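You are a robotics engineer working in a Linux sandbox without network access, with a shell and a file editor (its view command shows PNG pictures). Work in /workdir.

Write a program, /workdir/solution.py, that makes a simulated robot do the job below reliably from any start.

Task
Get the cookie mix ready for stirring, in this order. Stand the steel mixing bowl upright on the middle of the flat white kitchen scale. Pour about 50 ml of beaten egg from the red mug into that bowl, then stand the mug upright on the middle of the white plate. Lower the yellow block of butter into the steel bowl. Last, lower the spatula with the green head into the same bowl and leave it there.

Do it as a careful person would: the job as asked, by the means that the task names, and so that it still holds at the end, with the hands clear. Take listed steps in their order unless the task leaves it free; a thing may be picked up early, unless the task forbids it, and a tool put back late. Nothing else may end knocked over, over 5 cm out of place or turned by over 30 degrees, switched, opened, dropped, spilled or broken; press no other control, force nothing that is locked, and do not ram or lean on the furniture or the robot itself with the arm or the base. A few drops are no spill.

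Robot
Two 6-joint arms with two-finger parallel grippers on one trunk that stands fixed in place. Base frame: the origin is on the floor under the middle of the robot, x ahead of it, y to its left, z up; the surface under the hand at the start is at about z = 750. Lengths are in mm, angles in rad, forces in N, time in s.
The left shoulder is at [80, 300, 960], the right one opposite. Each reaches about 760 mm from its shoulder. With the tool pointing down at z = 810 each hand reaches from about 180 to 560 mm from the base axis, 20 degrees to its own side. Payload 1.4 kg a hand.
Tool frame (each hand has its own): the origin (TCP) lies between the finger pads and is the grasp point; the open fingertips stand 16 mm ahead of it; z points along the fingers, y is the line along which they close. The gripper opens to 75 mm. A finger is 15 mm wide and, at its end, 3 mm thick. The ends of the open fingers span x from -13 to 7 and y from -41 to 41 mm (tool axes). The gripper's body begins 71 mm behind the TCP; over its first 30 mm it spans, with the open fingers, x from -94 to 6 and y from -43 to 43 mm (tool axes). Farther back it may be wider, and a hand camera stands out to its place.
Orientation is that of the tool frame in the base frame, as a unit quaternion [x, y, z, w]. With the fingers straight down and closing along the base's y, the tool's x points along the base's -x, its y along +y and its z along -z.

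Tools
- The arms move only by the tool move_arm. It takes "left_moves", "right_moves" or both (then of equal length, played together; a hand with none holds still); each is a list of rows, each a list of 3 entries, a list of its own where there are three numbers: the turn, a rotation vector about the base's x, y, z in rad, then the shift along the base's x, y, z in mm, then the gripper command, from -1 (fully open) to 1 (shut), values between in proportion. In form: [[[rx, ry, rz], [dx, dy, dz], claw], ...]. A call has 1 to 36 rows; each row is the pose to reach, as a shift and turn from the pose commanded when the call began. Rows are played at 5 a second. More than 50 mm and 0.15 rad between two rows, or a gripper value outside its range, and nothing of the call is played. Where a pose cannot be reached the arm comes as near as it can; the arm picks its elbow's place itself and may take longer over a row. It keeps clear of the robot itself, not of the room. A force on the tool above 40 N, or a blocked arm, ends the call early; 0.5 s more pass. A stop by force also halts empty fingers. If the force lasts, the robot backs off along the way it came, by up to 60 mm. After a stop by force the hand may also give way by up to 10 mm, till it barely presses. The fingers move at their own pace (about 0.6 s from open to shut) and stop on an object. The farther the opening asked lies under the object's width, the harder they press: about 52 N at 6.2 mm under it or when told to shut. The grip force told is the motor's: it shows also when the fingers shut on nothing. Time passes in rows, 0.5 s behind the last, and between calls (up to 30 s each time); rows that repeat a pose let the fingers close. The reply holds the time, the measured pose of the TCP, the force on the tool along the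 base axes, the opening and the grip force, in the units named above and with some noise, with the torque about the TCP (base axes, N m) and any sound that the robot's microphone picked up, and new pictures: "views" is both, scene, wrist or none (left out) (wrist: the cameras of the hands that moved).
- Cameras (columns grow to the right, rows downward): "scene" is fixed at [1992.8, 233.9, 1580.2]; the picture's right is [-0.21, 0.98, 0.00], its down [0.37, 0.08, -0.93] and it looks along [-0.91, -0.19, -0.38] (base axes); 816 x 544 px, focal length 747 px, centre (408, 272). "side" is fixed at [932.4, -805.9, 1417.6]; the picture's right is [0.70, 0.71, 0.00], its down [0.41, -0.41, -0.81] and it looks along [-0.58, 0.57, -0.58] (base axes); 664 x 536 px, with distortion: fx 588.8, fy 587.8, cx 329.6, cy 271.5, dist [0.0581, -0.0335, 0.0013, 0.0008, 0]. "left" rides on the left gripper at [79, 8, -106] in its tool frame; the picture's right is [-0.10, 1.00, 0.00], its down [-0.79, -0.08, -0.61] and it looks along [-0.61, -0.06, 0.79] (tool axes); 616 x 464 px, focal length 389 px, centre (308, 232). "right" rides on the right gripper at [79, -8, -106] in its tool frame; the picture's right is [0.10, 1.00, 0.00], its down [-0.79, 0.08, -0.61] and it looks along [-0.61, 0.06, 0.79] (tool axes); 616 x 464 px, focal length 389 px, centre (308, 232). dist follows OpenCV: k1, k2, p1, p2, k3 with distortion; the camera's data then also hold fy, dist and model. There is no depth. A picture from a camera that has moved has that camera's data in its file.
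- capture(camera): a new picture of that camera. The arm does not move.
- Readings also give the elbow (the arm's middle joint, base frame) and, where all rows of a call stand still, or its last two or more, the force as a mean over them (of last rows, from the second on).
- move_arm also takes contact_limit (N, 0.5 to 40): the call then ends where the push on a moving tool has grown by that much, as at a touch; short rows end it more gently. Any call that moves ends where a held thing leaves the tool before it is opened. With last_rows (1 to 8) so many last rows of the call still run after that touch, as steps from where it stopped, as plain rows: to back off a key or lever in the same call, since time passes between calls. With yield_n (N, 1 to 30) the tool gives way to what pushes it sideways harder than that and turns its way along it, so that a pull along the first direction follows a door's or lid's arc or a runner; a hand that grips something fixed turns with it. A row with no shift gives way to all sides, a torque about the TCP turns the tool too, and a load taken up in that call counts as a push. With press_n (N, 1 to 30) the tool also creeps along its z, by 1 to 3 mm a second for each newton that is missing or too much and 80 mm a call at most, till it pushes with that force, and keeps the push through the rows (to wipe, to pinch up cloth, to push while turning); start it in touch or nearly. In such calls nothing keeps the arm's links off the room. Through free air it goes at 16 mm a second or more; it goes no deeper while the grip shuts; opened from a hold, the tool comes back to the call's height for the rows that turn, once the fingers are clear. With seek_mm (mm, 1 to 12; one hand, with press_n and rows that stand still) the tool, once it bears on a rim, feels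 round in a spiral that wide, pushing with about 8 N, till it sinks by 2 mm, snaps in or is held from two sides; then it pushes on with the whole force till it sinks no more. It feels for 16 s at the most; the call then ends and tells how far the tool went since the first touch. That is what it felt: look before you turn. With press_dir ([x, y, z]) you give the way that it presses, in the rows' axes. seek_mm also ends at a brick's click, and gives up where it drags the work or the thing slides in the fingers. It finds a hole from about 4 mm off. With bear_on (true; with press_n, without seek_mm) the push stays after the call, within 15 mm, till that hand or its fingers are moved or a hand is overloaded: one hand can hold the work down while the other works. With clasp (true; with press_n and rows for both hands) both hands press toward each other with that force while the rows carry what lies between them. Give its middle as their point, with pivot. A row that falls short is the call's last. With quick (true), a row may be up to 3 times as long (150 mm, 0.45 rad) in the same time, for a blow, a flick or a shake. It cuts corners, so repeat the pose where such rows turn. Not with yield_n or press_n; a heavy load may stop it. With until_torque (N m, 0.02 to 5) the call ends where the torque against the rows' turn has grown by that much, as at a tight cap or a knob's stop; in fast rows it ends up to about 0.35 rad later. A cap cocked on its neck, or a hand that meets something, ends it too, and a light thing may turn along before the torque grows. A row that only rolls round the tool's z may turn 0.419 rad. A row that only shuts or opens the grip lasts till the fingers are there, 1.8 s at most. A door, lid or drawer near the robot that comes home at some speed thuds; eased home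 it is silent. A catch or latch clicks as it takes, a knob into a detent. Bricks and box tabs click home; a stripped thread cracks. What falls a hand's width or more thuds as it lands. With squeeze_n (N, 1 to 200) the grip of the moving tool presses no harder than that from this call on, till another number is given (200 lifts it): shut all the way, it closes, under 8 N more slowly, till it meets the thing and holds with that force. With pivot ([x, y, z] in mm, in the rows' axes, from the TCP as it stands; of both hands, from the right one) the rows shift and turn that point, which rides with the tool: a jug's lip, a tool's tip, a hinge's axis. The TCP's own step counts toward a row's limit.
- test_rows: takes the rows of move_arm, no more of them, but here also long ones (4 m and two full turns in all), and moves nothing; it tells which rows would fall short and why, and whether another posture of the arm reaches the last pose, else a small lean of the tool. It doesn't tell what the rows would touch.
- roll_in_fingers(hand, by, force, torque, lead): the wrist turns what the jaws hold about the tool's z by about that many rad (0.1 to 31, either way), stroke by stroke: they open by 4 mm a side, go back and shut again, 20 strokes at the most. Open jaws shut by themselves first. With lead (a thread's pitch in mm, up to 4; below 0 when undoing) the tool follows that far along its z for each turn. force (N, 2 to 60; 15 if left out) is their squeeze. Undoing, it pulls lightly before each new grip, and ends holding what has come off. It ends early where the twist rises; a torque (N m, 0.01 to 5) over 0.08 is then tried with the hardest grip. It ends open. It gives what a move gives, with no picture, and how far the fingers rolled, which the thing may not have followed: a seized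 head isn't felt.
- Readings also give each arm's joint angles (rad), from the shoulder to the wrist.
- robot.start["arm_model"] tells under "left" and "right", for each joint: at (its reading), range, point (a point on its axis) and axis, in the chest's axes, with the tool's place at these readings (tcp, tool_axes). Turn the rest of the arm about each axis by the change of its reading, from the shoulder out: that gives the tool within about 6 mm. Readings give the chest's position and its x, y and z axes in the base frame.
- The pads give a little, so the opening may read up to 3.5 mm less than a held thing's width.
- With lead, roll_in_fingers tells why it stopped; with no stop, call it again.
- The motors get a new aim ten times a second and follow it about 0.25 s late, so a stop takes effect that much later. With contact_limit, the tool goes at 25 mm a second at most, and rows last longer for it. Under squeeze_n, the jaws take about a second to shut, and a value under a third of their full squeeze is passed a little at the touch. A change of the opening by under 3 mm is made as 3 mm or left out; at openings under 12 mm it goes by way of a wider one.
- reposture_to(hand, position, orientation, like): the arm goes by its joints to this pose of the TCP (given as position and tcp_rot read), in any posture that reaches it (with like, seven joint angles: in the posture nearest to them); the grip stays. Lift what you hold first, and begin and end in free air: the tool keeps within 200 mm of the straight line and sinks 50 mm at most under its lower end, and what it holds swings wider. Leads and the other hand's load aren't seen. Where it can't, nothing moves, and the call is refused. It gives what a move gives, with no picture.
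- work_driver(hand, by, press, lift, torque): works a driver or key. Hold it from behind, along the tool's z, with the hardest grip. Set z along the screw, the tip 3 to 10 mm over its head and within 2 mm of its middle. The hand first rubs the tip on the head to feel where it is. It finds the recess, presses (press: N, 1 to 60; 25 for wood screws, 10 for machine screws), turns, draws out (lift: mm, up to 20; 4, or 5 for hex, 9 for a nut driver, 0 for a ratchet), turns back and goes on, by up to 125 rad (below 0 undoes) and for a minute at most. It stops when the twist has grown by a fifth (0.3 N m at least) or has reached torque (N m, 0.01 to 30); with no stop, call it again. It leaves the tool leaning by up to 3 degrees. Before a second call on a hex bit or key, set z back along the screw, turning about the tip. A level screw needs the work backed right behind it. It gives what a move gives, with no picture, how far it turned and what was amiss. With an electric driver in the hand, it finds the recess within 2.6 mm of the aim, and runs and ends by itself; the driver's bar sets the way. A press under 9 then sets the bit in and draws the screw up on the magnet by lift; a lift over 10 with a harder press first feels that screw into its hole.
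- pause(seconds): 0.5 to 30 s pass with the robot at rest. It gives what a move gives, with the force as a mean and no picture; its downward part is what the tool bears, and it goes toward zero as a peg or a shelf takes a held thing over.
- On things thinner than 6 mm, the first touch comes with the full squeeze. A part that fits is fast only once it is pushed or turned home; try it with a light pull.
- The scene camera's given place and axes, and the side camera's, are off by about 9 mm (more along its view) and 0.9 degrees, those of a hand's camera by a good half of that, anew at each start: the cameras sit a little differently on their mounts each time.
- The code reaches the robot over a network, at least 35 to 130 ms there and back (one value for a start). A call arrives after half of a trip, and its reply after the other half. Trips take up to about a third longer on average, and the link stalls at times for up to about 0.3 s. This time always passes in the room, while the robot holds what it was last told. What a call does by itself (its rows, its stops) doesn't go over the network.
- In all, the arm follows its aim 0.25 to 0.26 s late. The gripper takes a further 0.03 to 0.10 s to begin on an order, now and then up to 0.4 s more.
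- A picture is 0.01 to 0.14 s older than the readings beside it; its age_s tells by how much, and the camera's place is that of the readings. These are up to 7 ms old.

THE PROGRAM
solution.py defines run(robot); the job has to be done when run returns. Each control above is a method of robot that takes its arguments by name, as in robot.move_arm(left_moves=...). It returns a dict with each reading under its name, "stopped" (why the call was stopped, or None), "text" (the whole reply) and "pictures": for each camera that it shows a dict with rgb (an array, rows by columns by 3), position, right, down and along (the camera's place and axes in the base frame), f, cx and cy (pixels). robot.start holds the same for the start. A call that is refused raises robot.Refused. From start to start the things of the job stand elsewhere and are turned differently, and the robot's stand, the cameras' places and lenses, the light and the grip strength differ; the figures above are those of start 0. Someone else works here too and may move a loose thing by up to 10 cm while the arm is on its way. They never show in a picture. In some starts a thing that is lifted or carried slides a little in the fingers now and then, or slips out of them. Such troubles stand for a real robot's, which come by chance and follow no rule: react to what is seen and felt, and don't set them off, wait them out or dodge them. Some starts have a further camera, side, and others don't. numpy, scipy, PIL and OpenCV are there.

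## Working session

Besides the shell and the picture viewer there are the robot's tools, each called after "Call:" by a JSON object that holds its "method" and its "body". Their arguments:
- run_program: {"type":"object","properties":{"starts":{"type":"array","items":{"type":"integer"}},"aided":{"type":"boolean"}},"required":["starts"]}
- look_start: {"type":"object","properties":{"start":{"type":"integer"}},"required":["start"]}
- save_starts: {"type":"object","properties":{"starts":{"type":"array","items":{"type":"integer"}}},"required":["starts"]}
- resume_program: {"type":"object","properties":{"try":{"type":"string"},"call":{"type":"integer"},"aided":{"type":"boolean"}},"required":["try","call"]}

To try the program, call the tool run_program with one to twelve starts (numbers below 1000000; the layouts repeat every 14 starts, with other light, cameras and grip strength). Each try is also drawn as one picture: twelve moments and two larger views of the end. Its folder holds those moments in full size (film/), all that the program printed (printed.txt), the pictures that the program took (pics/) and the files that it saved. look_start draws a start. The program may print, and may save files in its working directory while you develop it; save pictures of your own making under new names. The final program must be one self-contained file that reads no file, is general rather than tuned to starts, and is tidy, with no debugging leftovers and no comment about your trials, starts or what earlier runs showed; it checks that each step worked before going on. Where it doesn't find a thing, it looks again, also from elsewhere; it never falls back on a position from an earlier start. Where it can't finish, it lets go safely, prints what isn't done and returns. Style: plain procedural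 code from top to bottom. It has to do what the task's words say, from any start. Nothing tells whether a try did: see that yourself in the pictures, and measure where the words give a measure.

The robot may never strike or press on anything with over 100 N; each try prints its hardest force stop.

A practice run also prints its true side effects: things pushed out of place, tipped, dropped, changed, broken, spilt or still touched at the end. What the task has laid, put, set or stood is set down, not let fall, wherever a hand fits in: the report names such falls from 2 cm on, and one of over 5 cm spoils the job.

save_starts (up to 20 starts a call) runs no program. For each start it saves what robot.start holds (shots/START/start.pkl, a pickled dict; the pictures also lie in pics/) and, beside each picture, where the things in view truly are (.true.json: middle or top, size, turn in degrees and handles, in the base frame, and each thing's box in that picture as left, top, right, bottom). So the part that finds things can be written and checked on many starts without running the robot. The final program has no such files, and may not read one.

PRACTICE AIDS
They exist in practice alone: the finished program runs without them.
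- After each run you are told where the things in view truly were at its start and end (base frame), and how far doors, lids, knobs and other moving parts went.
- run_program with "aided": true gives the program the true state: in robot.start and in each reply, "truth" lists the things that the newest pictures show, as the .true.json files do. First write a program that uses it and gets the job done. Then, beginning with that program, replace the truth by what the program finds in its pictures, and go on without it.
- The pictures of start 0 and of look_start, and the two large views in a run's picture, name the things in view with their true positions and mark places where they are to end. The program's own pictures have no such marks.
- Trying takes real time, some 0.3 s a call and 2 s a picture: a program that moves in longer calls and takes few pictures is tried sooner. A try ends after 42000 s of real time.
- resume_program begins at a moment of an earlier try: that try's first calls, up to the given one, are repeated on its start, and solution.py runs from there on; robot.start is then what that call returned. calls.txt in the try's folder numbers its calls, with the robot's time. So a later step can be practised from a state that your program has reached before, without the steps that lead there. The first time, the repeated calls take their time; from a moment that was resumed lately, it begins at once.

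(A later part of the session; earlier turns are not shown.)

```bash
cd /workdir; ls; ls runs src dev; cat runs/006_start*/out.txt; cat tmp/body.py; cat dev/rec.py dev/off.py dev/build.sh
```

```text
dev
out.txt
pics
runs
shots
show_truth.py
solution.py
src
start0
tmp
dev:
build.sh
lib0.py
mont.py
off.py
rec.py
vis0.py

runs:
002_start0
003_start3
004_start0
004_start21
004_start4
004_start9
006_start6
006_start7

src:
p1_geometry.py
p2_vision.py
p3_motion.py
  #1 _run_module_as_main/_run_code/move l 6 t 1.9 [398.0, 304.3, 971.4] F [-0.4, -0.9, -2.5] w 75.0 0.2 
  #2 _run_module_as_main/_run_code/move r 6 t 3.7 [394.1, -300.8, 970.2] F [-0.6, 0.3, -1.7] w 75.0 0.0 
  #3 _run_code/look/travel l 9 t 6.1 [348.8, 108.7, 976.0] F [-0.5, 0.9, -1.0] w 75.0 0.1 
left (380, 80, 760, 340) ['scale', 'butter', 'spatula']
  #5 _run_code/look/travel l 8 t 9.9 [358.4, 258.2, 968.6] F [-2.2, 0.4, -0.1] w 75.0 0.1 
left (350, 260, 760, 340) ['scale', 'butter', 'spatula']
  #7 _run_code/look/travel l 12 t 14.2 [349.5, 440.0, 965.4] F [2.5, 1.0, 0.6] w 75.0 0.0 
left (380, 450, 760, 340) ['spatula']
  #9 _run_code/look/travel l 11 t 18.3 [483.6, 216.6, 1009.2] F [-4.8, 1.3, -2.5] w 75.0 0.0 
left (560, 200, 850, 300) []
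  #11 _run_code/look/travel l 9 t 21.6 [395.7, 169.5, 931.0] F [-5.7, 2.8, -1.2] w 75.0 0.0 
left butter ['scale', 'butter', 'spatula']
  #13 _run_code/look/travel l 8 t 24.5 [446.7, 299.6, 905.0] F [4.5, -0.4, 1.4] w 75.0 0.1 
left spatula ['butter']
  #15 _run_code/look/travel l 12 t 27.9 [348.6, 25.6, 971.7] F [-2.6, 4.8, -3.0] w 75.0 0.0 
left scale ['scale']
  #17 _run_module_as_main/_run_code/travel l 15 t 32.1 [314.2, 423.1, 983.6] F [3.6, 1.6, 1.5] w 75.0 0.0 
  #18 _run_code/look/travel r 7 t 34.1 [341.2, -390.2, 973.5] F [3.9, -0.6, 0.4] w 75.0 0.1 
right (380, -400, 760, 340) ['plate']
  #20 _run_code/look/travel r 10 t 37.7 [321.0, -170.5, 973.9] F [-2.8, -2.3, -2.1] w 75.0 0.0 
right (350, -150, 800, 300) ['scale']
  #22 _run_code/look/travel r 8 t 40.3 [325.8, -29.7, 963.5] F [-1.7, -2.9, -0.3] w 75.0 0.1 
right (380, 40, 760, 340) ['scale', 'butter', 'spatula']
  #24 _run_code/look/travel r 14 t 44.4 [286.6, -405.4, 968.6] F [2.7, -1.1, 2.2] w 75.0 0.0 
right plate ['plate']
  #26 _run_module_as_main/_run_code/travel r 6 t 46.7 [293.3, -417.6, 987.5] F [-3.1, 1.8, -1.4] w 75.0 0.0 
CHECKPOINT survey 26
  #1 _run_module_as_main/_run_code/move l 6 t 1.9 [393.5, 297.1, 975.8] F [-0.3, 0.0, -1.8] w 74.9 0.0 
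  #2 _run_module_as_main/_run_code/move r 6 t 3.7 [397.1, -299.0, 967.0] F [0.0, 0.2, -2.7] w 74.9 0.1 
  #3 _run_code/look/travel l 9 t 6.1 [346.2, 108.1, 978.0] F [-3.3, 2.7, -1.4] w 74.9 0.0 
left (380, 80, 760, 340) ['scale']
  #5 _run_code/look/travel l 9 t 10.1 [297.6, 266.7, 971.8] F [3.6, -0.8, 1.6] w 74.9 0.0 
left (350, 260, 760, 340) ['scale', 'butter']
  #7 _run_code/look/travel l 9 t 12.9 [329.6, 430.4, 975.3] F [-3.1, -1.6, -1.8] w 74.9 0.1 
left (380, 450, 760, 340) ['butter', 'spatula']
  #9 _run_code/look/travel l 11 t 16.4 [467.3, 223.0, 996.3] F [-1.5, 0.8, -1.0] w 74.9 0.0 
left (560, 200, 850, 300) ['bowl']
  #11 _run_code/look/travel l 6 t 18.9 [489.8, 261.2, 991.3] F [3.8, -0.6, 0.8] w 74.9 0.0 
left bowl ['bowl']
  #13 _run_code/look/travel l 8 t 21.5 [399.0, 321.6, 937.3] F [0.2, -0.9, 1.2] w 74.9 0.1 
left butter ['butter']
  #15 _run_code/look/travel l 11 t 24.8 [453.7, 559.4, 888.6] F [6.5, 3.8, 0.8] w 74.9 0.1 
left spatula []
  #17 _run_code/look/travel l 17 t 29.3 [366.4, 149.6, 960.4] F [4.0, -1.5, 2.0] w 74.9 0.0 
left scale ['scale', 'mug']
  #19 _run_module_as_main/_run_code/travel l 11 t 32.5 [291.9, 411.1, 991.3] F [1.2, 0.1, -0.8] w 74.9 0.2 
  #20 _run_code/look/travel r 7 t 34.5 [337.8, -389.7, 975.0] F [5.8, 0.1, 1.2] w 74.9 0.1 
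right (380, -400, 760, 340) ['plate']
  #22 _run_code/look/travel r 10 t 38.2 [326.1, -170.0, 969.1] F [-2.1, -2.1, -0.9] w 74.9 0.1 
right (350, -150, 800, 300) []
  #24 _run_code/look/travel r 8 t 41.5 [335.9, -20.4, 954.3] F [0.8, -0.2, 0.6] w 74.9 0.1 
right (380, 40, 760, 340) ['scale', 'bowl', 'mug']
  #26 _run_code/look/travel r 7 t 44.6 [395.9, -81.5, 944.7] F [-6.7, -3.6, -2.5] w 74.9 0.0 
right mug ['scale']
  #28 _run_code/look/travel r 11 t 48.1 [351.4, -342.0, 966.2] F [4.4, 0.7, 1.6] w 74.9 0.1 
right plate ['plate']
  #30 _run_module_as_main/_run_code/travel r 7 t 50.6 [302.1, -424.8, 985.9] F [2.7, 0.1, 1.2] w 74.9 0.0 
CHECKPOINT survey 30
def run(robot):
    S = begin(Rec(robot))
    for h in HANDS: move(S, h, shifted(true_tool(S, h), UP * 90))
    for h, pts in (('left', [(380, 80, 760, 340), (350, 260, 760, 340), (380, 450, 760, 340), (560, 200, 850, 300)]), ('right', [(380, -400, 760, 340), (350, -150, 800, 300), (380, 40, 760, 340)])):
        for p in pts:
            tool = next(viewpoints(S, h, np.array(p[:3], float), p[3]), None)
            if tool is None: say('no view', p); continue
            say(h, p, look(S, h, tool, THINGS))
        for n in (['bowl', 'butter', 'spatula', 'scale'] if h == 'left' else ['mug', 'plate']):
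            if n in S.references:
                p = where(S, n)[:3, 3] + UP * FACES[n][0]
                tool = next(viewpoints(S, h, p, {'mug': 220, 'butter': 280, 'spatula': 280}.get(n, 330)), None)
                if tool is None: say('no view', n); continue
                say(h, n, look(S, h, tool, THINGS))
        travel(S, h, PARKED[h])
    checkpoint(S, 'survey')


# ---------------- DEV ONLY
import pickle, traceback, sys
LOG = open('out.txt', 'w')
def say(*a): print(*[np.round(x, 1) if isinstance(x, (np.ndarray, float, np.floating)) else x for x in a], file=LOG, flush=True)
TN = {'scale':'kitchen scale','plate':'side plate','bowl':'steel mixing bowl','mug':'mug','butter':'butter','spatula':'silicone spatula'}
class Rec:
    def __init__(s, robot):
        s.robot = robot; s.start = robot.start; s.Refused = robot.Refused; s.n = 0; s.f = open('log.pkl', 'wb'); s.keep('start', {}, robot.start); s.last = robot.start
    def keep(s, name, kw, r):
        d = dict(r); d['pictures'] = {c: dict(p, rgb=cv2.imencode('.png', p['rgb'], [cv2.IMWRITE_PNG_COMPRESSION, 1])[1]) for c, p in r.get('pictures', {}).items()}
        S = globals().get('DEVS')
        st = None if S is None else dict(mean=S.mean.copy(), cover=S.cover.astype(np.float32), references=dict(S.references), supports=dict(S.supports), wood=dict(S.wood))
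        pickle.dump((s.n, name, kw, d, st, [f.name for f in traceback.extract_stack()[:-2]][-6:]), s.f); s.f.flush()
    def __getattr__(s, name):
        def call(**kw):
            r = getattr(s.robot, name)(**kw); s.n += 1; s.keep(name, kw, r); s.last = r
            if name == 'move_arm':
                h = 'left' if 'left_moves' in kw else 'right'
                st = [f.name for f in traceback.extract_stack()[:-1] if f.name not in ('play', 'call', 'run', '<module>')][-3:]
                say(f'  #{s.n}', '/'.join(st), h[0], len(kw[h + '_moves']), 't', r['time_s'], r[h + '_position'], 'F', r[h + '_contact_force'], 'w', r[h + '_width'], r[h + '_grasp_force'], r['stopped'] or '', *[f'{k}={v}' for k, v in r.items() if 'sound' in k or 'heard' in k or 'short' in k])
            return r
        return call
_begin = begin
def begin(robot):
    global DEVS
    DEVS = _begin(robot); return DEVS
def truth(S, *names, cam='scene'):
    r = S.robot.capture(camera=cam)
    for n in names:
        for t in r.get('truth', []):
            if t['name'] == TN[n]: say('   TRUE', n, t['centre'], 'yaw', t['yaw'], 'tilt', t['tilt'], t['foot_top_z'])
def checkpoint(S, name):
    d = dict(vars(S)); d.pop('robot'); pickle.dump((S.robot.n, d), open(f'ck_{name}.pkl', 'wb')); say('CHECKPOINT', name, S.robot.n)
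def restore(robot, path):
    global DEVS
    n, d = pickle.load(open(path, 'rb')); DEVS = SimpleNamespace(robot=Rec(robot), **d); DEVS.robot.n = n; return DEVS
import sys,pickle,time,glob; sys.path.insert(0,'/workdir/dev')
from mont import mont
exec(open('/workdir/src/p1_geometry.py').read()+open('/workdir/src/p2_vision.py').read())
np.set_printoptions(precision=2,suppress=True,linewidth=180)
TN={'scale':'kitchen scale','plate':'side plate','bowl':'steel mixing bowl','mug':'mug','butter':'butter','spatula':'silicone spatula'}
def truepose(tr,name):
    for t in tr:
        if t['name']==TN[name]:
            yaw=t['yaw']+(90 if name=='scale' else 0); c=np.array(t['centre'],float)+heading(yaw)*{'mug':-19,'spatula':82}.get(name,0)
            return standing(c,yaw)
def overlay(S,view,names=None,cam=None):
    im=view.lens['rgb'][...,::-1].copy(); im[view.free==0]//=2
    cam=true_camera(S,view,S.mean)[0] if cam is None else cam
    for n in names or S.references:
        for pts,ch in OUTLINES[n]:
            for u in silhouette(view.lens,cam,where(S,n),pts)[1]:
                if abs(u).max()<2000: cv2.circle(im,(int(u[0]*16),int(u[1]*16)),16,(255,0,255),-1,cv2.LINE_AA,4)
        if n=='mug':
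            for u in project(view.lens,cam,carry(where(S,n),MUG_HANDLE)):
                if abs(u).max()<2000: cv2.circle(im,(int(u[0]),int(u[1])),2,(0,255,0),-1)
    return im
def load(run):
    f=open(f'/workdir/runs/{run}/log.pkl','rb'); L=[]
    while True:
        try: L.append(pickle.load(f))
        except EOFError: break
    return L
def dec(r):
    r=dict(r); r['pictures']={c:dict(p,rgb=cv2.imdecode(p['rgb'],1)) for c,p in r['pictures'].items()}; return r
#!/bin/bash
cd /workdir
if [ -z "$1" ]; then cat src/p*.py > solution.py; else cat src/p*.py dev/rec.py $1 > solution.py; fi
python3 -c "import ast;ast.parse(open('solution.py').read())"
```

```bash
cd /workdir; cat src/p1_geometry.py
```

```text
"""Gets the cookie mix ready: bowl onto the scale, egg in, mug onto the plate, butter in, spatula in.

Lengths are in mm. A pose is a 4 x 4 matrix in the base frame. The arms are not quite where they
read, so one Kalman filter holds both the arms' errors and the things' poses, and every picture of
a hand camera refines it by fitting the things' outlines. The egg is weighed on the scale's display.
"""
from types import SimpleNamespace

import cv2
import numpy as np
from scipy.spatial import ConvexHull
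from scipy.spatial.transform import Rotation

TABLE = 750.0
HANDS = ("left", "right")
UP = np.array([0.0, 0.0, 1.0])
JOINTS = [0, 1, 3, 4, 5, 6]


class GiveUp(Exception):
    """A step cannot be finished."""


# ---------------------------------------------------------------- geometry

def turn(vector):
    return cv2.Rodrigues(np.asarray(vector, float))[0]


def turn_vector(matrix):
    return Rotation.from_matrix(matrix[:3, :3]).as_rotvec()


def pose(position=(0, 0, 0), axes=np.eye(3)):
    matrix = np.eye(4)
    matrix[:3, :3], matrix[:3, 3] = axes, position
    return matrix


def spin(axis, degrees, through=(0, 0, 0)):
    """The pose that turns about an axis through a point."""
    axes = turn(unit(axis) * np.radians(degrees))
    return pose(through - axes @ through, axes)


def carry(matrix, points):
    return np.asarray(points, float) @ matrix[:3, :3].T + matrix[:3, 3]


def inverse(matrix):
    return pose(-matrix[:3, :3].T @ matrix[:3, 3], matrix[:3, :3].T)


def unit(vector):
    return np.asarray(vector, float) / (np.linalg.norm(vector, axis=-1, keepdims=True) + 1e-12)


def heading(degrees):
    return np.array([np.cos(np.radians(degrees)), np.sin(np.radians(degrees)), 0.0])


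def bearing(vector):
    return np.degrees(np.arctan2(vector[1], vector[0]))


def wrapped(degrees):
    return (degrees + 180) % 360 - 180


def gap(a, b):
    """Distance of two poses as seen from above."""
    return np.linalg.norm(a[:2, 3] - b[:2, 3])


def lean(matrix):
    return np.degrees(np.arccos(np.clip(matrix[2, 2], -1, 1)))


def tool_down(position, yaw):
    """Fingers straight down; at yaw 0 the camera is on the robot's side and looks ahead."""
    return pose(position, spin(UP, yaw)[:3, :3] @ np.diag([-1.0, 1.0, -1.0]))


def squared_up(axes):
    u, _, vt = np.linalg.svd(np.asarray(axes, float))
    return u @ vt


def ramp(values, low, high):
    return np.clip((values - low) / (high - low), 0, 1)


# ---------------------------------------------------------------- the things' shapes
# Each thing's own frame stands on the table under its middle. x points from the scale's display to
# its pan, to the mug's handle, along the butter, and from the spatula's handle to its head, whose
# middle is its origin.

def ring(radius, z, x=0.0, y=0.0, count=48):
    return np.array([radius * heading(a) + (x, y, z) for a in np.arange(count) * 360 / count])


def slab(half_x, half_y, corner, z, x=0.0):
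    return np.vstack([ring(corner, z, x + i * (half_x - corner), j * (half_y - corner), 16)
                      for i in (-1, 1) for j in (-1, 1)])


def mirrored(points):
    return np.array([(x, side * y, z) for x, y, z in points for side in (-1, 1)], float)


PAN = np.array([18.0, 0.0, 18.0])
DISPLAY = np.array([-86.0, 0.0, 18.0])
PLATE_FLOOR = 8.0
BOWL_RADIUS, BOWL_HEIGHT = 117.0, 101.0
MUG_RADIUS, MUG_HEIGHT = 39.0, 95.0
MUG_HANDLE = np.array([(50, 0, 79), (60, 0, 79), (69, 0, 72), (72, 0, 60), (70, 0, 46), (62, 0, 34)], float)
BUTTER = np.array([100.0, 55.0, 36.0])
SPATULA_END, SPATULA_TIP = -215.0, 51.0

# An outline is the silhouette of some points, with the channel that drops across it going outward.
OUTLINES = {
    "scale": [(slab(110, 85, 19, 17.3), "blue"), (slab(12, 30, 0.5, 18, DISPLAY[0]), "dark")],
    "plate": [(ring(100, 21), "blue")],
    "bowl": [(np.vstack([ring(114 + 3 * np.cos(a), 98 + 3 * np.sin(a)) for a in np.arange(8) * np.pi / 4]), "steel")],
    "mug": [(ring(37.3, 95), "glaze"), (np.vstack([ring(39, 93.5), ring(39, 7), ring(35, 1)]), "red")],
    "butter": [(np.vstack([slab(50, 27.5, 2, 2), slab(50, 27.5, 2, 34), slab(48.5, 26, 2, 36)]), "yellow")],
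    "spatula": [(mirrored([(-54, 10, 2), (-54, 10, 11), (-28, 26, 3), (-28, 26, 8), (43, 26, 2), (43, 26, 4),
                           (48, 21, 3), (51, 8, 3)]), "green")],
}
THINGS = list(OUTLINES)

# For the search from above: height of the telling face, its outline, its colour, the yaws to try.
FACES = {
    "scale": (18, slab(110, 85, 19, 0), "white", range(0, 180, 10)),
    "plate": (21, ring(100, 0), "white", [0]),
    "bowl": (99, ring(116, 0), "neutral", [0]),
    "mug": (95, ring(37, 0), "neutral", [0]),
    "butter": (26, slab(51, 30, 3, 0), "yellow", range(0, 180, 15)),
    "spatula": (6, OUTLINES["spatula"][0][0], "green", range(0, 360, 15)),
}


# ---------------------------------------------------------------- the arms and the filter
# An arm's errors: a small turn and shift of the link before each joint, and of the camera's mount.
# A thing's entries: a turn and a shift from its reference pose, both along the base axes.

LINK_TILT = np.radians([0.9, 0.2, 0.15, 0.1, 0.15, 0.1])
JOINT_OFFSET = np.radians([0.6, 0.7, 0.3, 3.0, 1.3, 1.8])
LINK_SHIFT = [9.0, 2.3, 0.5, 0.5, 0.5, 2.0]
MOUNT_SPREAD = np.r_[np.radians([0.4] * 3), [3.2] * 3]
PICTURE_SPREAD = np.r_[np.radians([0.1] * 3), [0.8] * 3]
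RESTING_SPREAD = np.array([0.002, 0.002, 0.5, 60.0, 60.0, 0.5])
LOOSE_SPREAD = np.array([0.15, 0.15, 0.15, 12.0, 12.0, 12.0])
SLOTS = {hand: slice(42 * i, 42 * i + 42) for i, hand in enumerate(HANDS)}
SLOTS.update({name: slice(84 + 6 * i, 90 + 6 * i) for i, name in enumerate(THINGS)})


def arm_of(start, hand):
    told, picture = start["arm_model"][hand], start["pictures"][hand]
    chest = pose(start["chest position"], squared_up(np.transpose(start["chest axes"])))
    return SimpleNamespace(
        at=np.array(told["at"])[JOINTS], limits=np.array(told["range"])[JOINTS],
        points=carry(chest, np.array(told["point"])[JOINTS]),
        axes=unit(np.array(told["axis"])[JOINTS] @ chest[:3, :3].T),
        tool=chest @ pose(told["tcp"], squared_up(np.transpose(told["tool_axes"]))),
        mount=inverse(read_tool(start, hand)) @ read_camera(picture), lens=picture, claw=-1.0, stills=[])


def begin(robot):
    """Everything that the program knows, in one record."""
    arms = {hand: arm_of(robot.start, hand) for hand in HANDS}
    size = SLOTS[THINGS[-1]].stop
    cover = np.eye(size)
    for hand, arm in arms.items():
        block = np.diag(np.r_[np.c_[np.repeat(LINK_TILT, 3).reshape(6, 3), np.repeat(LINK_SHIFT, 3).reshape(6, 3)].ravel(),
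                              MOUNT_SPREAD] ** 2)
        for j, axis in enumerate(arm.axes):
            block[6 * j:6 * j + 3, 6 * j:6 * j + 3] += np.outer(axis, axis) * JOINT_OFFSET[j] ** 2
        cover[SLOTS[hand], SLOTS[hand]] = block
    return SimpleNamespace(robot=robot, reply=robot.start, arms=arms, mean=np.zeros(size), cover=cover,
                           references={}, supports=dict.fromkeys(THINGS, 0.0), wood={}, handle_seen=False)


def read_tool(reply, hand):
    return pose(reply[hand + "_position"], Rotation.from_quat(reply[hand + "_tcp_rot"]).as_matrix())


def read_camera(picture):
    return pose(picture["position"], squared_up(np.c_[picture["right"], picture["down"], picture["along"]]))


def read_joints(reply, hand):
    return np.array(reply[hand + "_joint angles"])[JOINTS]


def forward(arm, joints, errors=None):
    """The tool's pose, and for each joint its point, its axis and the axes of the link before it."""
    chain, links = np.eye(4), []
    for j, (point, axis) in enumerate(zip(arm.points, arm.axes)):
        if errors is not None:
            tilt = turn(errors[6 * j:6 * j + 3])
            chain = chain @ pose(point - tilt @ point + errors[6 * j + 3:6 * j + 6], tilt)
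        links.append((carry(chain, point), chain[:3, :3] @ axis, chain[:3, :3]))
        axes = turn(axis * (joints[j] - arm.at[j]))
        chain = chain @ pose(point - axes @ point, axes)
    return chain @ arm.tool, links


def solve_joints(S, hand, target, guess=None):
    """Joint readings that bring the true tool to a pose, and the room left to the limits (rad)."""
    arm = S.arms[hand]
    joints = arm.at.copy() if guess is None else guess.copy()
    for _ in range(30):
        tool, links = forward(arm, joints, S.mean[SLOTS[hand]])
        miss = np.r_[target[:3, 3] - tool[:3, 3], 200 * turn_vector(target[:3, :3] @ tool[:3, :3].T)]
        if np.abs(miss).max() < 0.1:
            return joints, np.minimum(joints - arm.limits[:, 0], arm.limits[:, 1] - joints).min()
        points, axes = np.array([link[0] for link in links]), np.array([link[1] for link in links])
        slope = np.c_[np.cross(axes, tool[:3, 3] - points), 200 * axes].T
        step = np.linalg.solve(slope.T @ slope + 50 * np.eye(6), slope.T @ miss)
        joints = np.clip(joints + step * min(1, 0.6 / np.abs(step).max()), *arm.limits.T)
    return joints, -np.linalg.norm(miss) / 200


def true_tool(S, hand):
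    arm, joints = S.arms[hand], read_joints(S.reply, hand)
    return forward(arm, joints, S.mean[SLOTS[hand]])[0] @ inverse(forward(arm, joints)[0]) @ read_tool(S.reply, hand)


def mount_error(mean, hand):
    errors = mean[SLOTS[hand]]
    return pose(errors[39:], turn(errors[36:39]))


def true_camera(S, view, mean):
    """A picture's camera pose, and how its turn and shift depend on the arm's errors."""
    arm = S.arms[view.hand]
    tool, links = forward(arm, view.joints, mean[SLOTS[view.hand]])
    camera = tool @ view.mount @ mount_error(mean, view.hand)
    slope = []
    for point, _, axes in links + [(camera[:3, 3], None, camera[:3, :3])]:
        slope += [np.c_[axes.T, np.cross(axes.T, camera[:3, 3] - point)], np.c_[np.zeros((3, 3)), axes.T]]
    return camera, np.vstack(slope).T


def nudged(matrix, change):
    return pose(matrix[:3, 3] + change[3:], turn(change[:3]) @ matrix[:3, :3])


def where(S, name):
    return nudged(S.references[name], S.mean[SLOTS[name]])


def forgetting(S, name, spread):
    """The filter's mean and covariance without what it knew of a thing."""
    mean, cover, slot = S.mean.copy(), S.cover.copy(), SLOTS[name]
    mean[slot], cover[slot, :], cover[:, slot] = 0, 0, 0
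    cover[slot, slot] = np.diag(spread ** 2)
    return mean, cover


def assume(S, name, matrix):
    S.mean, S.cover = forgetting(S, name, RESTING_SPREAD)
    S.references[name] = matrix


def standing(position, yaw, height=0.0):
    return pose((position[0], position[1], TABLE + height), spin(UP, yaw)[:3, :3])
```

```bash
cd /workdir; cat src/p2_vision.py
```

```text
# ---------------------------------------------------------------- pictures

FINGER = np.array([(7, 0, 16), (7, 4, 16), (-9, 0, 16), (-45, 0, -20), (-94, 0, -60), (7, 25, -45), (7, 33, -71), (7, 0, -71)])
FINGERTIP = np.array([6.0, 1.5, 15.5])
WOOD = np.array([-0.18, -0.3, 5.0])
EDGE_NOISE = 1.5
EDGE_STEP = {"blue": 0.035, "dark": 0.025, "steel": 0.03, "glaze": 0.05, "red": 0.04, "yellow": 0.012, "green": 0.04}


def project(lens, camera, points):
    local = (np.asarray(points, float) - camera[:3, 3]) @ camera[:3, :3]
    return local[..., :2] / np.maximum(local[..., 2:], 1.0) * lens["f"] + (lens["cx"], lens["cy"])


def sample(image, pixels):
    grid = np.asarray(pixels, np.float32).reshape(len(pixels), -1, 2)
    values = cv2.remap(image, grid[..., 0], grid[..., 1], cv2.INTER_LINEAR, borderMode=cv2.BORDER_CONSTANT)
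    return values.reshape(pixels.shape[:-1] + image.shape[2:])


def finger_points(points, side, width):
    return (points + (0, width / 2, 0)) * (1, side, 1)


def view_of(S, hand, reply):
    """A hand camera's picture with its colours measured against the table's wood."""
    picture, width = reply["pictures"][hand], S.reply[hand + "_width"]
    joints = read_joints(S.reply, hand)
    mount = inverse(forward(S.arms[hand], joints)[0]) @ read_camera(picture)
    free = np.zeros(picture["rgb"].shape[:2], np.uint8)
    free[2:int(0.8 * len(free)), 2:-2] = 1
    for side in (-1, 1):
        corners = project(picture, S.arms[hand].mount @ mount_error(S.mean, hand), finger_points(FINGER, side, width))
        corners = cv2.convexHull(np.clip(corners, -3000, 3000).astype(np.int32))
        cv2.fillConvexPoly(free, corners, 0)
        cv2.polylines(free, [corners], True, 0, 10 if len(S.arms[hand].stills) > 2 else 30)
    logs = np.log(cv2.GaussianBlur(picture["rgb"].astype(np.float32), (0, 0), 0.9) + 10)
    red, green, blue = logs.transpose(2, 0, 1)
    tones = np.dstack([green - red, blue - green, green])
    woody = (free > 0) & (np.abs(tones[..., :2] - WOOD[:2]) < (0.1, 0.12)).all(axis=2) & (green > 4.3)
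    if woody.mean() > 0.15:
        S.wood[hand] = np.median(tones[woody], axis=0)
    greener, bluer, brighter = (tones - S.wood.get(hand, WOOD)).astype(np.float32).transpose(2, 0, 1)
    pale = ramp(greener, -0.02, 0.07) * ramp(bluer, 0.08, 0.18) * ramp(greener, 0.5, 0.4)
    colours = {
        "white": pale * ramp(bluer, 0.17, 0.26) * ramp(brighter, -0.55, -0.3),
        "neutral": np.maximum(pale, ramp(greener, -0.06, 0.04) * ramp(brighter, -0.55, -0.8)),
        "red": ramp(greener, -0.2, -0.36),
        "green": ramp(greener, 0.28, 0.4) * ramp(bluer, 0.3, 0.2),
        "yellow": ramp(greener, 0.04, 0.1) * ramp(greener, 0.35, 0.27) * ramp(bluer, 0.15, 0.08) * ramp(brighter, -0.3, -0.05),
    }
    channels = {"blue": blue, "dark": -red, "steel": 2 * blue - red - 0.5 * green, "glaze": 1.5 * green - 0.5 * red,
                "red": red - green, "yellow": 1.25 * green - red - 0.1 * blue, "green": green - red}
    return SimpleNamespace(hand=hand, lens=picture, joints=joints, mount=mount, free=free.astype(np.float32),
                           colours=colours, channels=channels, logs=logs)


def fit_mount(S, hand):
    """Corrects the camera's mount by the open fingertips, which stay dark in every picture."""
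    arm, slot = S.arms[hand], slice(SLOTS[hand].stop - 6, SLOTS[hand].stop)
    brightest = cv2.GaussianBlur(np.max([still.max(axis=2) for still in arm.stills], axis=0).astype(np.float32), (0, 0), 0.7)
    tips = np.array([finger_points(FINGERTIP, side, 75.0) for side in (-1, 1)])
    found = []
    for column, row in project(arm.lens, arm.mount, tips).astype(int):
        window = brightest[row - 40:row + 70, column - 45:column + 45]
        low, high = np.percentile(window, [8, 70])
        _, labels, stats, _ = cv2.connectedComponentsWithStats((window < 0.55 * low + 0.45 * high).astype(np.uint8))
        if len(stats) < 2:
            return
        rows, columns = np.nonzero(labels == 1 + stats[1:, cv2.CC_STAT_AREA].argmax())
        found += [column - 45 + columns[rows <= rows.min() + 3].mean(), row - 40 + rows.min()]

    def expected(errors):
        return project(arm.lens, arm.mount @ pose(errors[3:], turn(errors[:3])), tips).ravel()

    slope = np.zeros((4, len(S.mean)))
    slope[:, slot] = np.array([expected(S.mean[slot] + step) - expected(S.mean[slot]) for step in 1e-4 * np.eye(6)]).T / 1e-4
    surprise, spread = found - expected(S.mean[slot]), slope @ S.cover @ slope.T + 1.5 ** 2 * np.eye(4)
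    if surprise @ np.linalg.solve(spread, surprise) < 25:
        gain = np.linalg.solve(spread, slope @ S.cover).T
        S.mean, S.cover = S.mean + gain @ surprise, S.cover - gain @ slope @ S.cover


def silhouette(lens, camera, matrix, points):
    """Points along the outline that a convex shape shows: in its frame, in the picture, and the outward normals."""
    local = carry(inverse(camera) @ matrix, points)
    points = points[local[:, 2] > 25]
    if len(points) < 4:
        return np.zeros((0, 3)), np.zeros((0, 2)), np.zeros((0, 2))
    pixels = project(lens, camera, carry(matrix, points))
    order = ConvexHull(pixels, qhull_options="QJ").vertices
    order = np.r_[order, order[0]]
    sides = np.diff(pixels[order], axis=0)
    lengths = np.r_[0, np.cumsum(np.linalg.norm(sides, axis=1))]
    marks = np.linspace(0, lengths[-1], int(np.clip(lengths[-1] / 5, 24, 120)), endpoint=False) + 0.3
    along = np.array([np.interp(marks, lengths, points[order, k]) for k in range(3)]).T
    sides = unit(sides[np.clip(np.searchsorted(lengths, marks) - 1, 0, len(sides) - 1)])
    return along, project(lens, camera, carry(matrix, along)), np.c_[sides[:, 1], -sides[:, 0]]


def edges_near(view, channel, pixels, normals, reach):
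    """Where a channel drops along each normal, and whether it clearly does."""
    steps = np.arange(-reach - 1.5, reach + 1.6, 0.5)
    tangents = np.c_[-normals[:, 1], normals[:, 0]]
    lines = pixels[:, None] + steps[:, None] * normals[:, None]
    values = np.mean([sample(view.channels[channel], lines + side * tangents[:, None]) for side in (-1.5, 0, 1.5)], axis=0)
    free = sample(view.free, lines) > 0.99
    drops, steps = (values[:, :-4] - values[:, 4:]) / 2 * (free[:, :-4] & free[:, 4:]), steps[2:-2]
    peaks = (drops[:, 1:-1] >= drops[:, :-2]) & (drops[:, 1:-1] >= drops[:, 2:])
    worth = peaks * np.sqrt(np.maximum(drops[:, 1:-1], 0)) * np.exp(-0.5 * (steps[1:-1] / reach) ** 2)
    rows, best = np.arange(len(pixels)), worth.argmax(axis=1) + 1
    before, peak, after = drops[rows, best - 1], drops[rows, best], drops[rows, best + 1]
    offsets = steps[best] + 0.25 * np.clip((before - after) / np.minimum(before - 2 * peak + after, -1e-9), -1, 1)
    return pixels + offsets[:, None] * normals, (peak > EDGE_STEP[channel]) & peaks[rows, best - 1]


def fit(S, view, name, reference, prior, reaches, first=None):
    """An iterated Kalman update that lays a thing's outlines on the picture's edges. It changes nothing in S."""
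    (mean, cover), slot, size = prior, SLOTS[name], len(S.mean)
    start, spread = np.r_[mean, np.zeros(6)], np.diag(np.r_[np.zeros(size), PICTURE_SPREAD ** 2])
    spread[:size, :size] = cover
    state = start if first is None else np.r_[first, np.zeros(6)]
    for reach in reaches:
        camera, arm_slope = true_camera(S, view, state)
        camera, matrix = nudged(camera, state[size:]), nudged(reference, state[slot])
        slopes, misses, shown, whole = [np.zeros((0, 12))], [np.zeros(0)], 0, 0
        for points, channel in OUTLINES[name]:
            along, pixels, normals = silhouette(view.lens, camera, matrix, points)
            if not len(along):
                return None
            edges, clear = edges_near(view, channel, pixels, normals, reach)
            free = sample(view.free, pixels) > 0.99
            shown, whole = shown + free.sum(), whole + len(free)
            world = carry(matrix, along)
            local = carry(inverse(camera), world)
            pull = np.c_[normals, -(normals * local[:, :2]).sum(axis=1) / local[:, 2]] * view.lens["f"] / local[:, 2:]
            pull = pull @ camera[:3, :3].T
            slope = np.c_[np.cross(pull, world - camera[:3, 3]), -pull, np.cross(world - matrix[:3, 3], pull), pull]
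            slopes.append(slope[clear & free])
            misses.append(((edges - pixels) * normals).sum(axis=1)[clear & free])
        slopes, misses = np.vstack(slopes), np.concatenate(misses)
        if len(misses) < 12:
            return None
        link = np.zeros((12, size + 6))
        link[:6, SLOTS[view.hand]], link[:6, size:], link[6:, slot] = arm_slope, np.eye(6), np.eye(6)
        local_spread, moved = link @ spread @ link.T, link @ (state - start)
        left = misses
        for _ in range(3):
            weights = 1 / (1 + (left / (0.3 * reach)) ** 2) ** 2 / max(EDGE_NOISE, 0.8 * reach) ** 2
            knowledge = slopes.T @ (weights[:, None] * slopes)
            mixer = np.linalg.inv(np.eye(12) + knowledge @ local_spread)
            push = mixer @ (slopes.T @ (weights * (misses + slopes @ moved)))
            left = misses + slopes @ (moved - local_spread @ push)
        state = start + spread @ link.T @ push
    cover = (spread - spread @ link.T @ mixer @ knowledge @ link @ spread)[:size, :size]
    return SimpleNamespace(mean=state[:size], cover=(cover + cover.T) / 2, reference=reference,
                           camera=nudged(true_camera(S, view, state)[0], state[size:]), pose=nudged(reference, state[slot]),
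                           shown=shown / whole, match=(np.abs(left) < 1.3).sum() / shown, strain=push @ local_spread @ push)


def candidates(S, view, name, mean, near):
    """The likeliest poses of a thing, by matching its face against the picture as seen from above."""
    height, outline, colour, yaws = FACES[name]
    height, cell = height + S.supports[name], 3.0
    camera = true_camera(S, view, mean)[0]
    xs, ys = np.arange(40, 900, cell), camera[1, 3] + np.arange(-600, 600, cell)
    grid = np.dstack([*np.meshgrid(xs, ys), np.full((len(ys), len(xs)), TABLE + height)])
    pixels = project(view.lens, camera, grid)
    free = sample(view.free, pixels) * ((grid - camera[:3, 3]) @ camera[:3, 2] > 30)
    likeness = (2 * sample(view.colours[colour], pixels) - 1) * free
    allowed = (grid[..., 0] > 130) & (grid[..., 0] < 740)
    if near is not None:
        allowed &= np.linalg.norm(grid[..., :2] - near[:2, 3], axis=2) < 160
    middle = int(np.abs(outline[:, :2]).max() * 1.3 / cell) + 8
    scores = []
    for yaw in yaws:
        face = np.zeros((2 * middle + 1,) * 2, np.float32)
        cv2.fillConvexPoly(face, cv2.convexHull(np.rint(carry(spin(UP, yaw), outline)[:, :2] / cell + middle).astype(np.int32)), 1)
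        disc = cv2.getStructuringElement(cv2.MORPH_ELLIPSE, (11, 11))
        around, border = cv2.dilate(face, disc) - face, face - cv2.erode(face, disc)
        score = cv2.filter2D(likeness, -1, (face / face.sum() + border / border.sum()) / 2 - 0.6 * around / around.sum())
        if name == "mug":
            score += 2 * np.minimum(cv2.filter2D(sample(view.colours["red"], pixels) * free, -1, around / around.sum()), 0.3) - 0.4
        scores.append(score * allowed)
    best, found = np.max(scores, axis=0), []
    while len(found) < 3 and best.max() > 0.62:
        row, column = np.unravel_index(best.argmax(), best.shape)
        found.append(standing(grid[row, column], yaws[int(np.argmax([s[row, column] for s in scores]))], S.supports[name]))
        best[np.linalg.norm(grid - grid[row, column], axis=2) < 35] = 0
    return found


def share(view, colour, camera, points):
    """How much of a colour the picture has at some points; None if it hardly shows them."""
    pixels = project(view.lens, camera, points)
    free = sample(view.free, pixels) > 0.99
    return sample(view.colours[colour], pixels)[free].mean() if free.mean() > 0.3 else None


def display_contrast(view, camera, matrix):
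    """How much darker the scale is at its display than at the same place of the other end."""
    patch = np.array([(x, y, 0) for x in (-7, 0, 7) for y in range(-24, 25, 6)])
    levels = []
    for middle in (DISPLAY, DISPLAY + (26, 0, 0)):
        pixels = project(view.lens, camera, carry(matrix, patch + middle))
        free = sample(view.free, pixels) > 0.99
        if free.mean() < 0.4:
            return 0.0
        levels.append(np.median(sample(view.logs, pixels)[free] @ (1.0, -1.0, 0.5)))
    return levels[1] - levels[0]


def trusted(result, least_shown=0.45):
    return result is not None and result.shown >= least_shown and result.match >= 0.6 and result.strain < 40


def search(S, view, name, near=None):
    """The best fit of a thing in a picture, whatever was known of its pose."""
    prior, results = forgetting(S, name, RESTING_SPREAD), []
    slope = true_camera(S, view, S.mean)[1][:3]
    arm_cover = S.cover[SLOTS[view.hand], SLOTS[view.hand]]
    variances, directions = np.linalg.eigh(slope @ arm_cover @ slope.T)
    doubt = np.zeros(len(S.mean))
    doubt[SLOTS[view.hand]] = arm_cover @ slope.T @ directions[:, -1] / np.sqrt(variances[-1])
    for sigmas in (0, -1.3, 1.3) if variances[-1] > np.radians(1.5) ** 2 else (0,):
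        first = prior[0] + sigmas * doubt
        for guess in candidates(S, view, name, first, near):
            for flip in (0, 180) if name in ("scale", "spatula") else (0,):
                result = fit(S, view, name, guess @ spin(UP, flip), prior, (14, 12, 9, 7, 5, 4, 3, 2.5, 2.5), first)
                if trusted(result) and (name != "scale" or display_contrast(view, result.camera, result.pose) > 0.08):
                    results.append(result)
    return max(results, key=lambda result: result.match * result.shown ** 0.5, default=None)


def adopt(S, name, result):
    S.mean, S.cover, S.references[name] = result.mean.copy(), result.cover, result.pose
    S.mean[SLOTS[name]] = 0


def observe(S, view, name):
    """Updates a resting thing from a picture. Tells whether the picture shows it, there or elsewhere."""
    if name not in S.references:
        result = search(S, view, name)
    else:
        known = where(S, name)
        result = fit(S, view, name, S.references[name], (S.mean, S.cover), (12, 8, 5, 4, 3, 2.5, 2.5))
        if not (trusted(result, 0.35) and result.strain < 22):
            result = search(S, view, name, known)
    if result is None:
        return False
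    adopt(S, name, result)
    if name == "mug":
        find_handle(S, view, result.camera)
    return True


def find_handle(S, view, camera):
    """Turns the mug's frame toward the red that stands out from its body."""
    mug = where(S, "mug")
    body = project(view.lens, camera, carry(mug, OUTLINES["mug"][1][0]))
    body = cv2.convexHull(np.clip(body, -3000, 3000).astype(np.int32))
    outside = view.free.copy()
    cv2.fillConvexPoly(outside, body, 0)
    cv2.polylines(outside, [body], True, 0, 6)
    yaws = np.arange(0, 360, 4)
    pixels = project(view.lens, camera, np.array([carry(mug @ spin(UP, yaw), MUG_HANDLE) for yaw in yaws]))
    scores = sample(outside * (2 * view.colours["red"] - 1), pixels).mean(axis=1)
    scores = (scores + np.roll(scores, 1) + np.roll(scores, -1)) / 3
    if scores.max() > 0.25:
        S.references["mug"] = S.references["mug"] @ spin(UP, yaws[scores.argmax()])
        S.handle_seen = True
```

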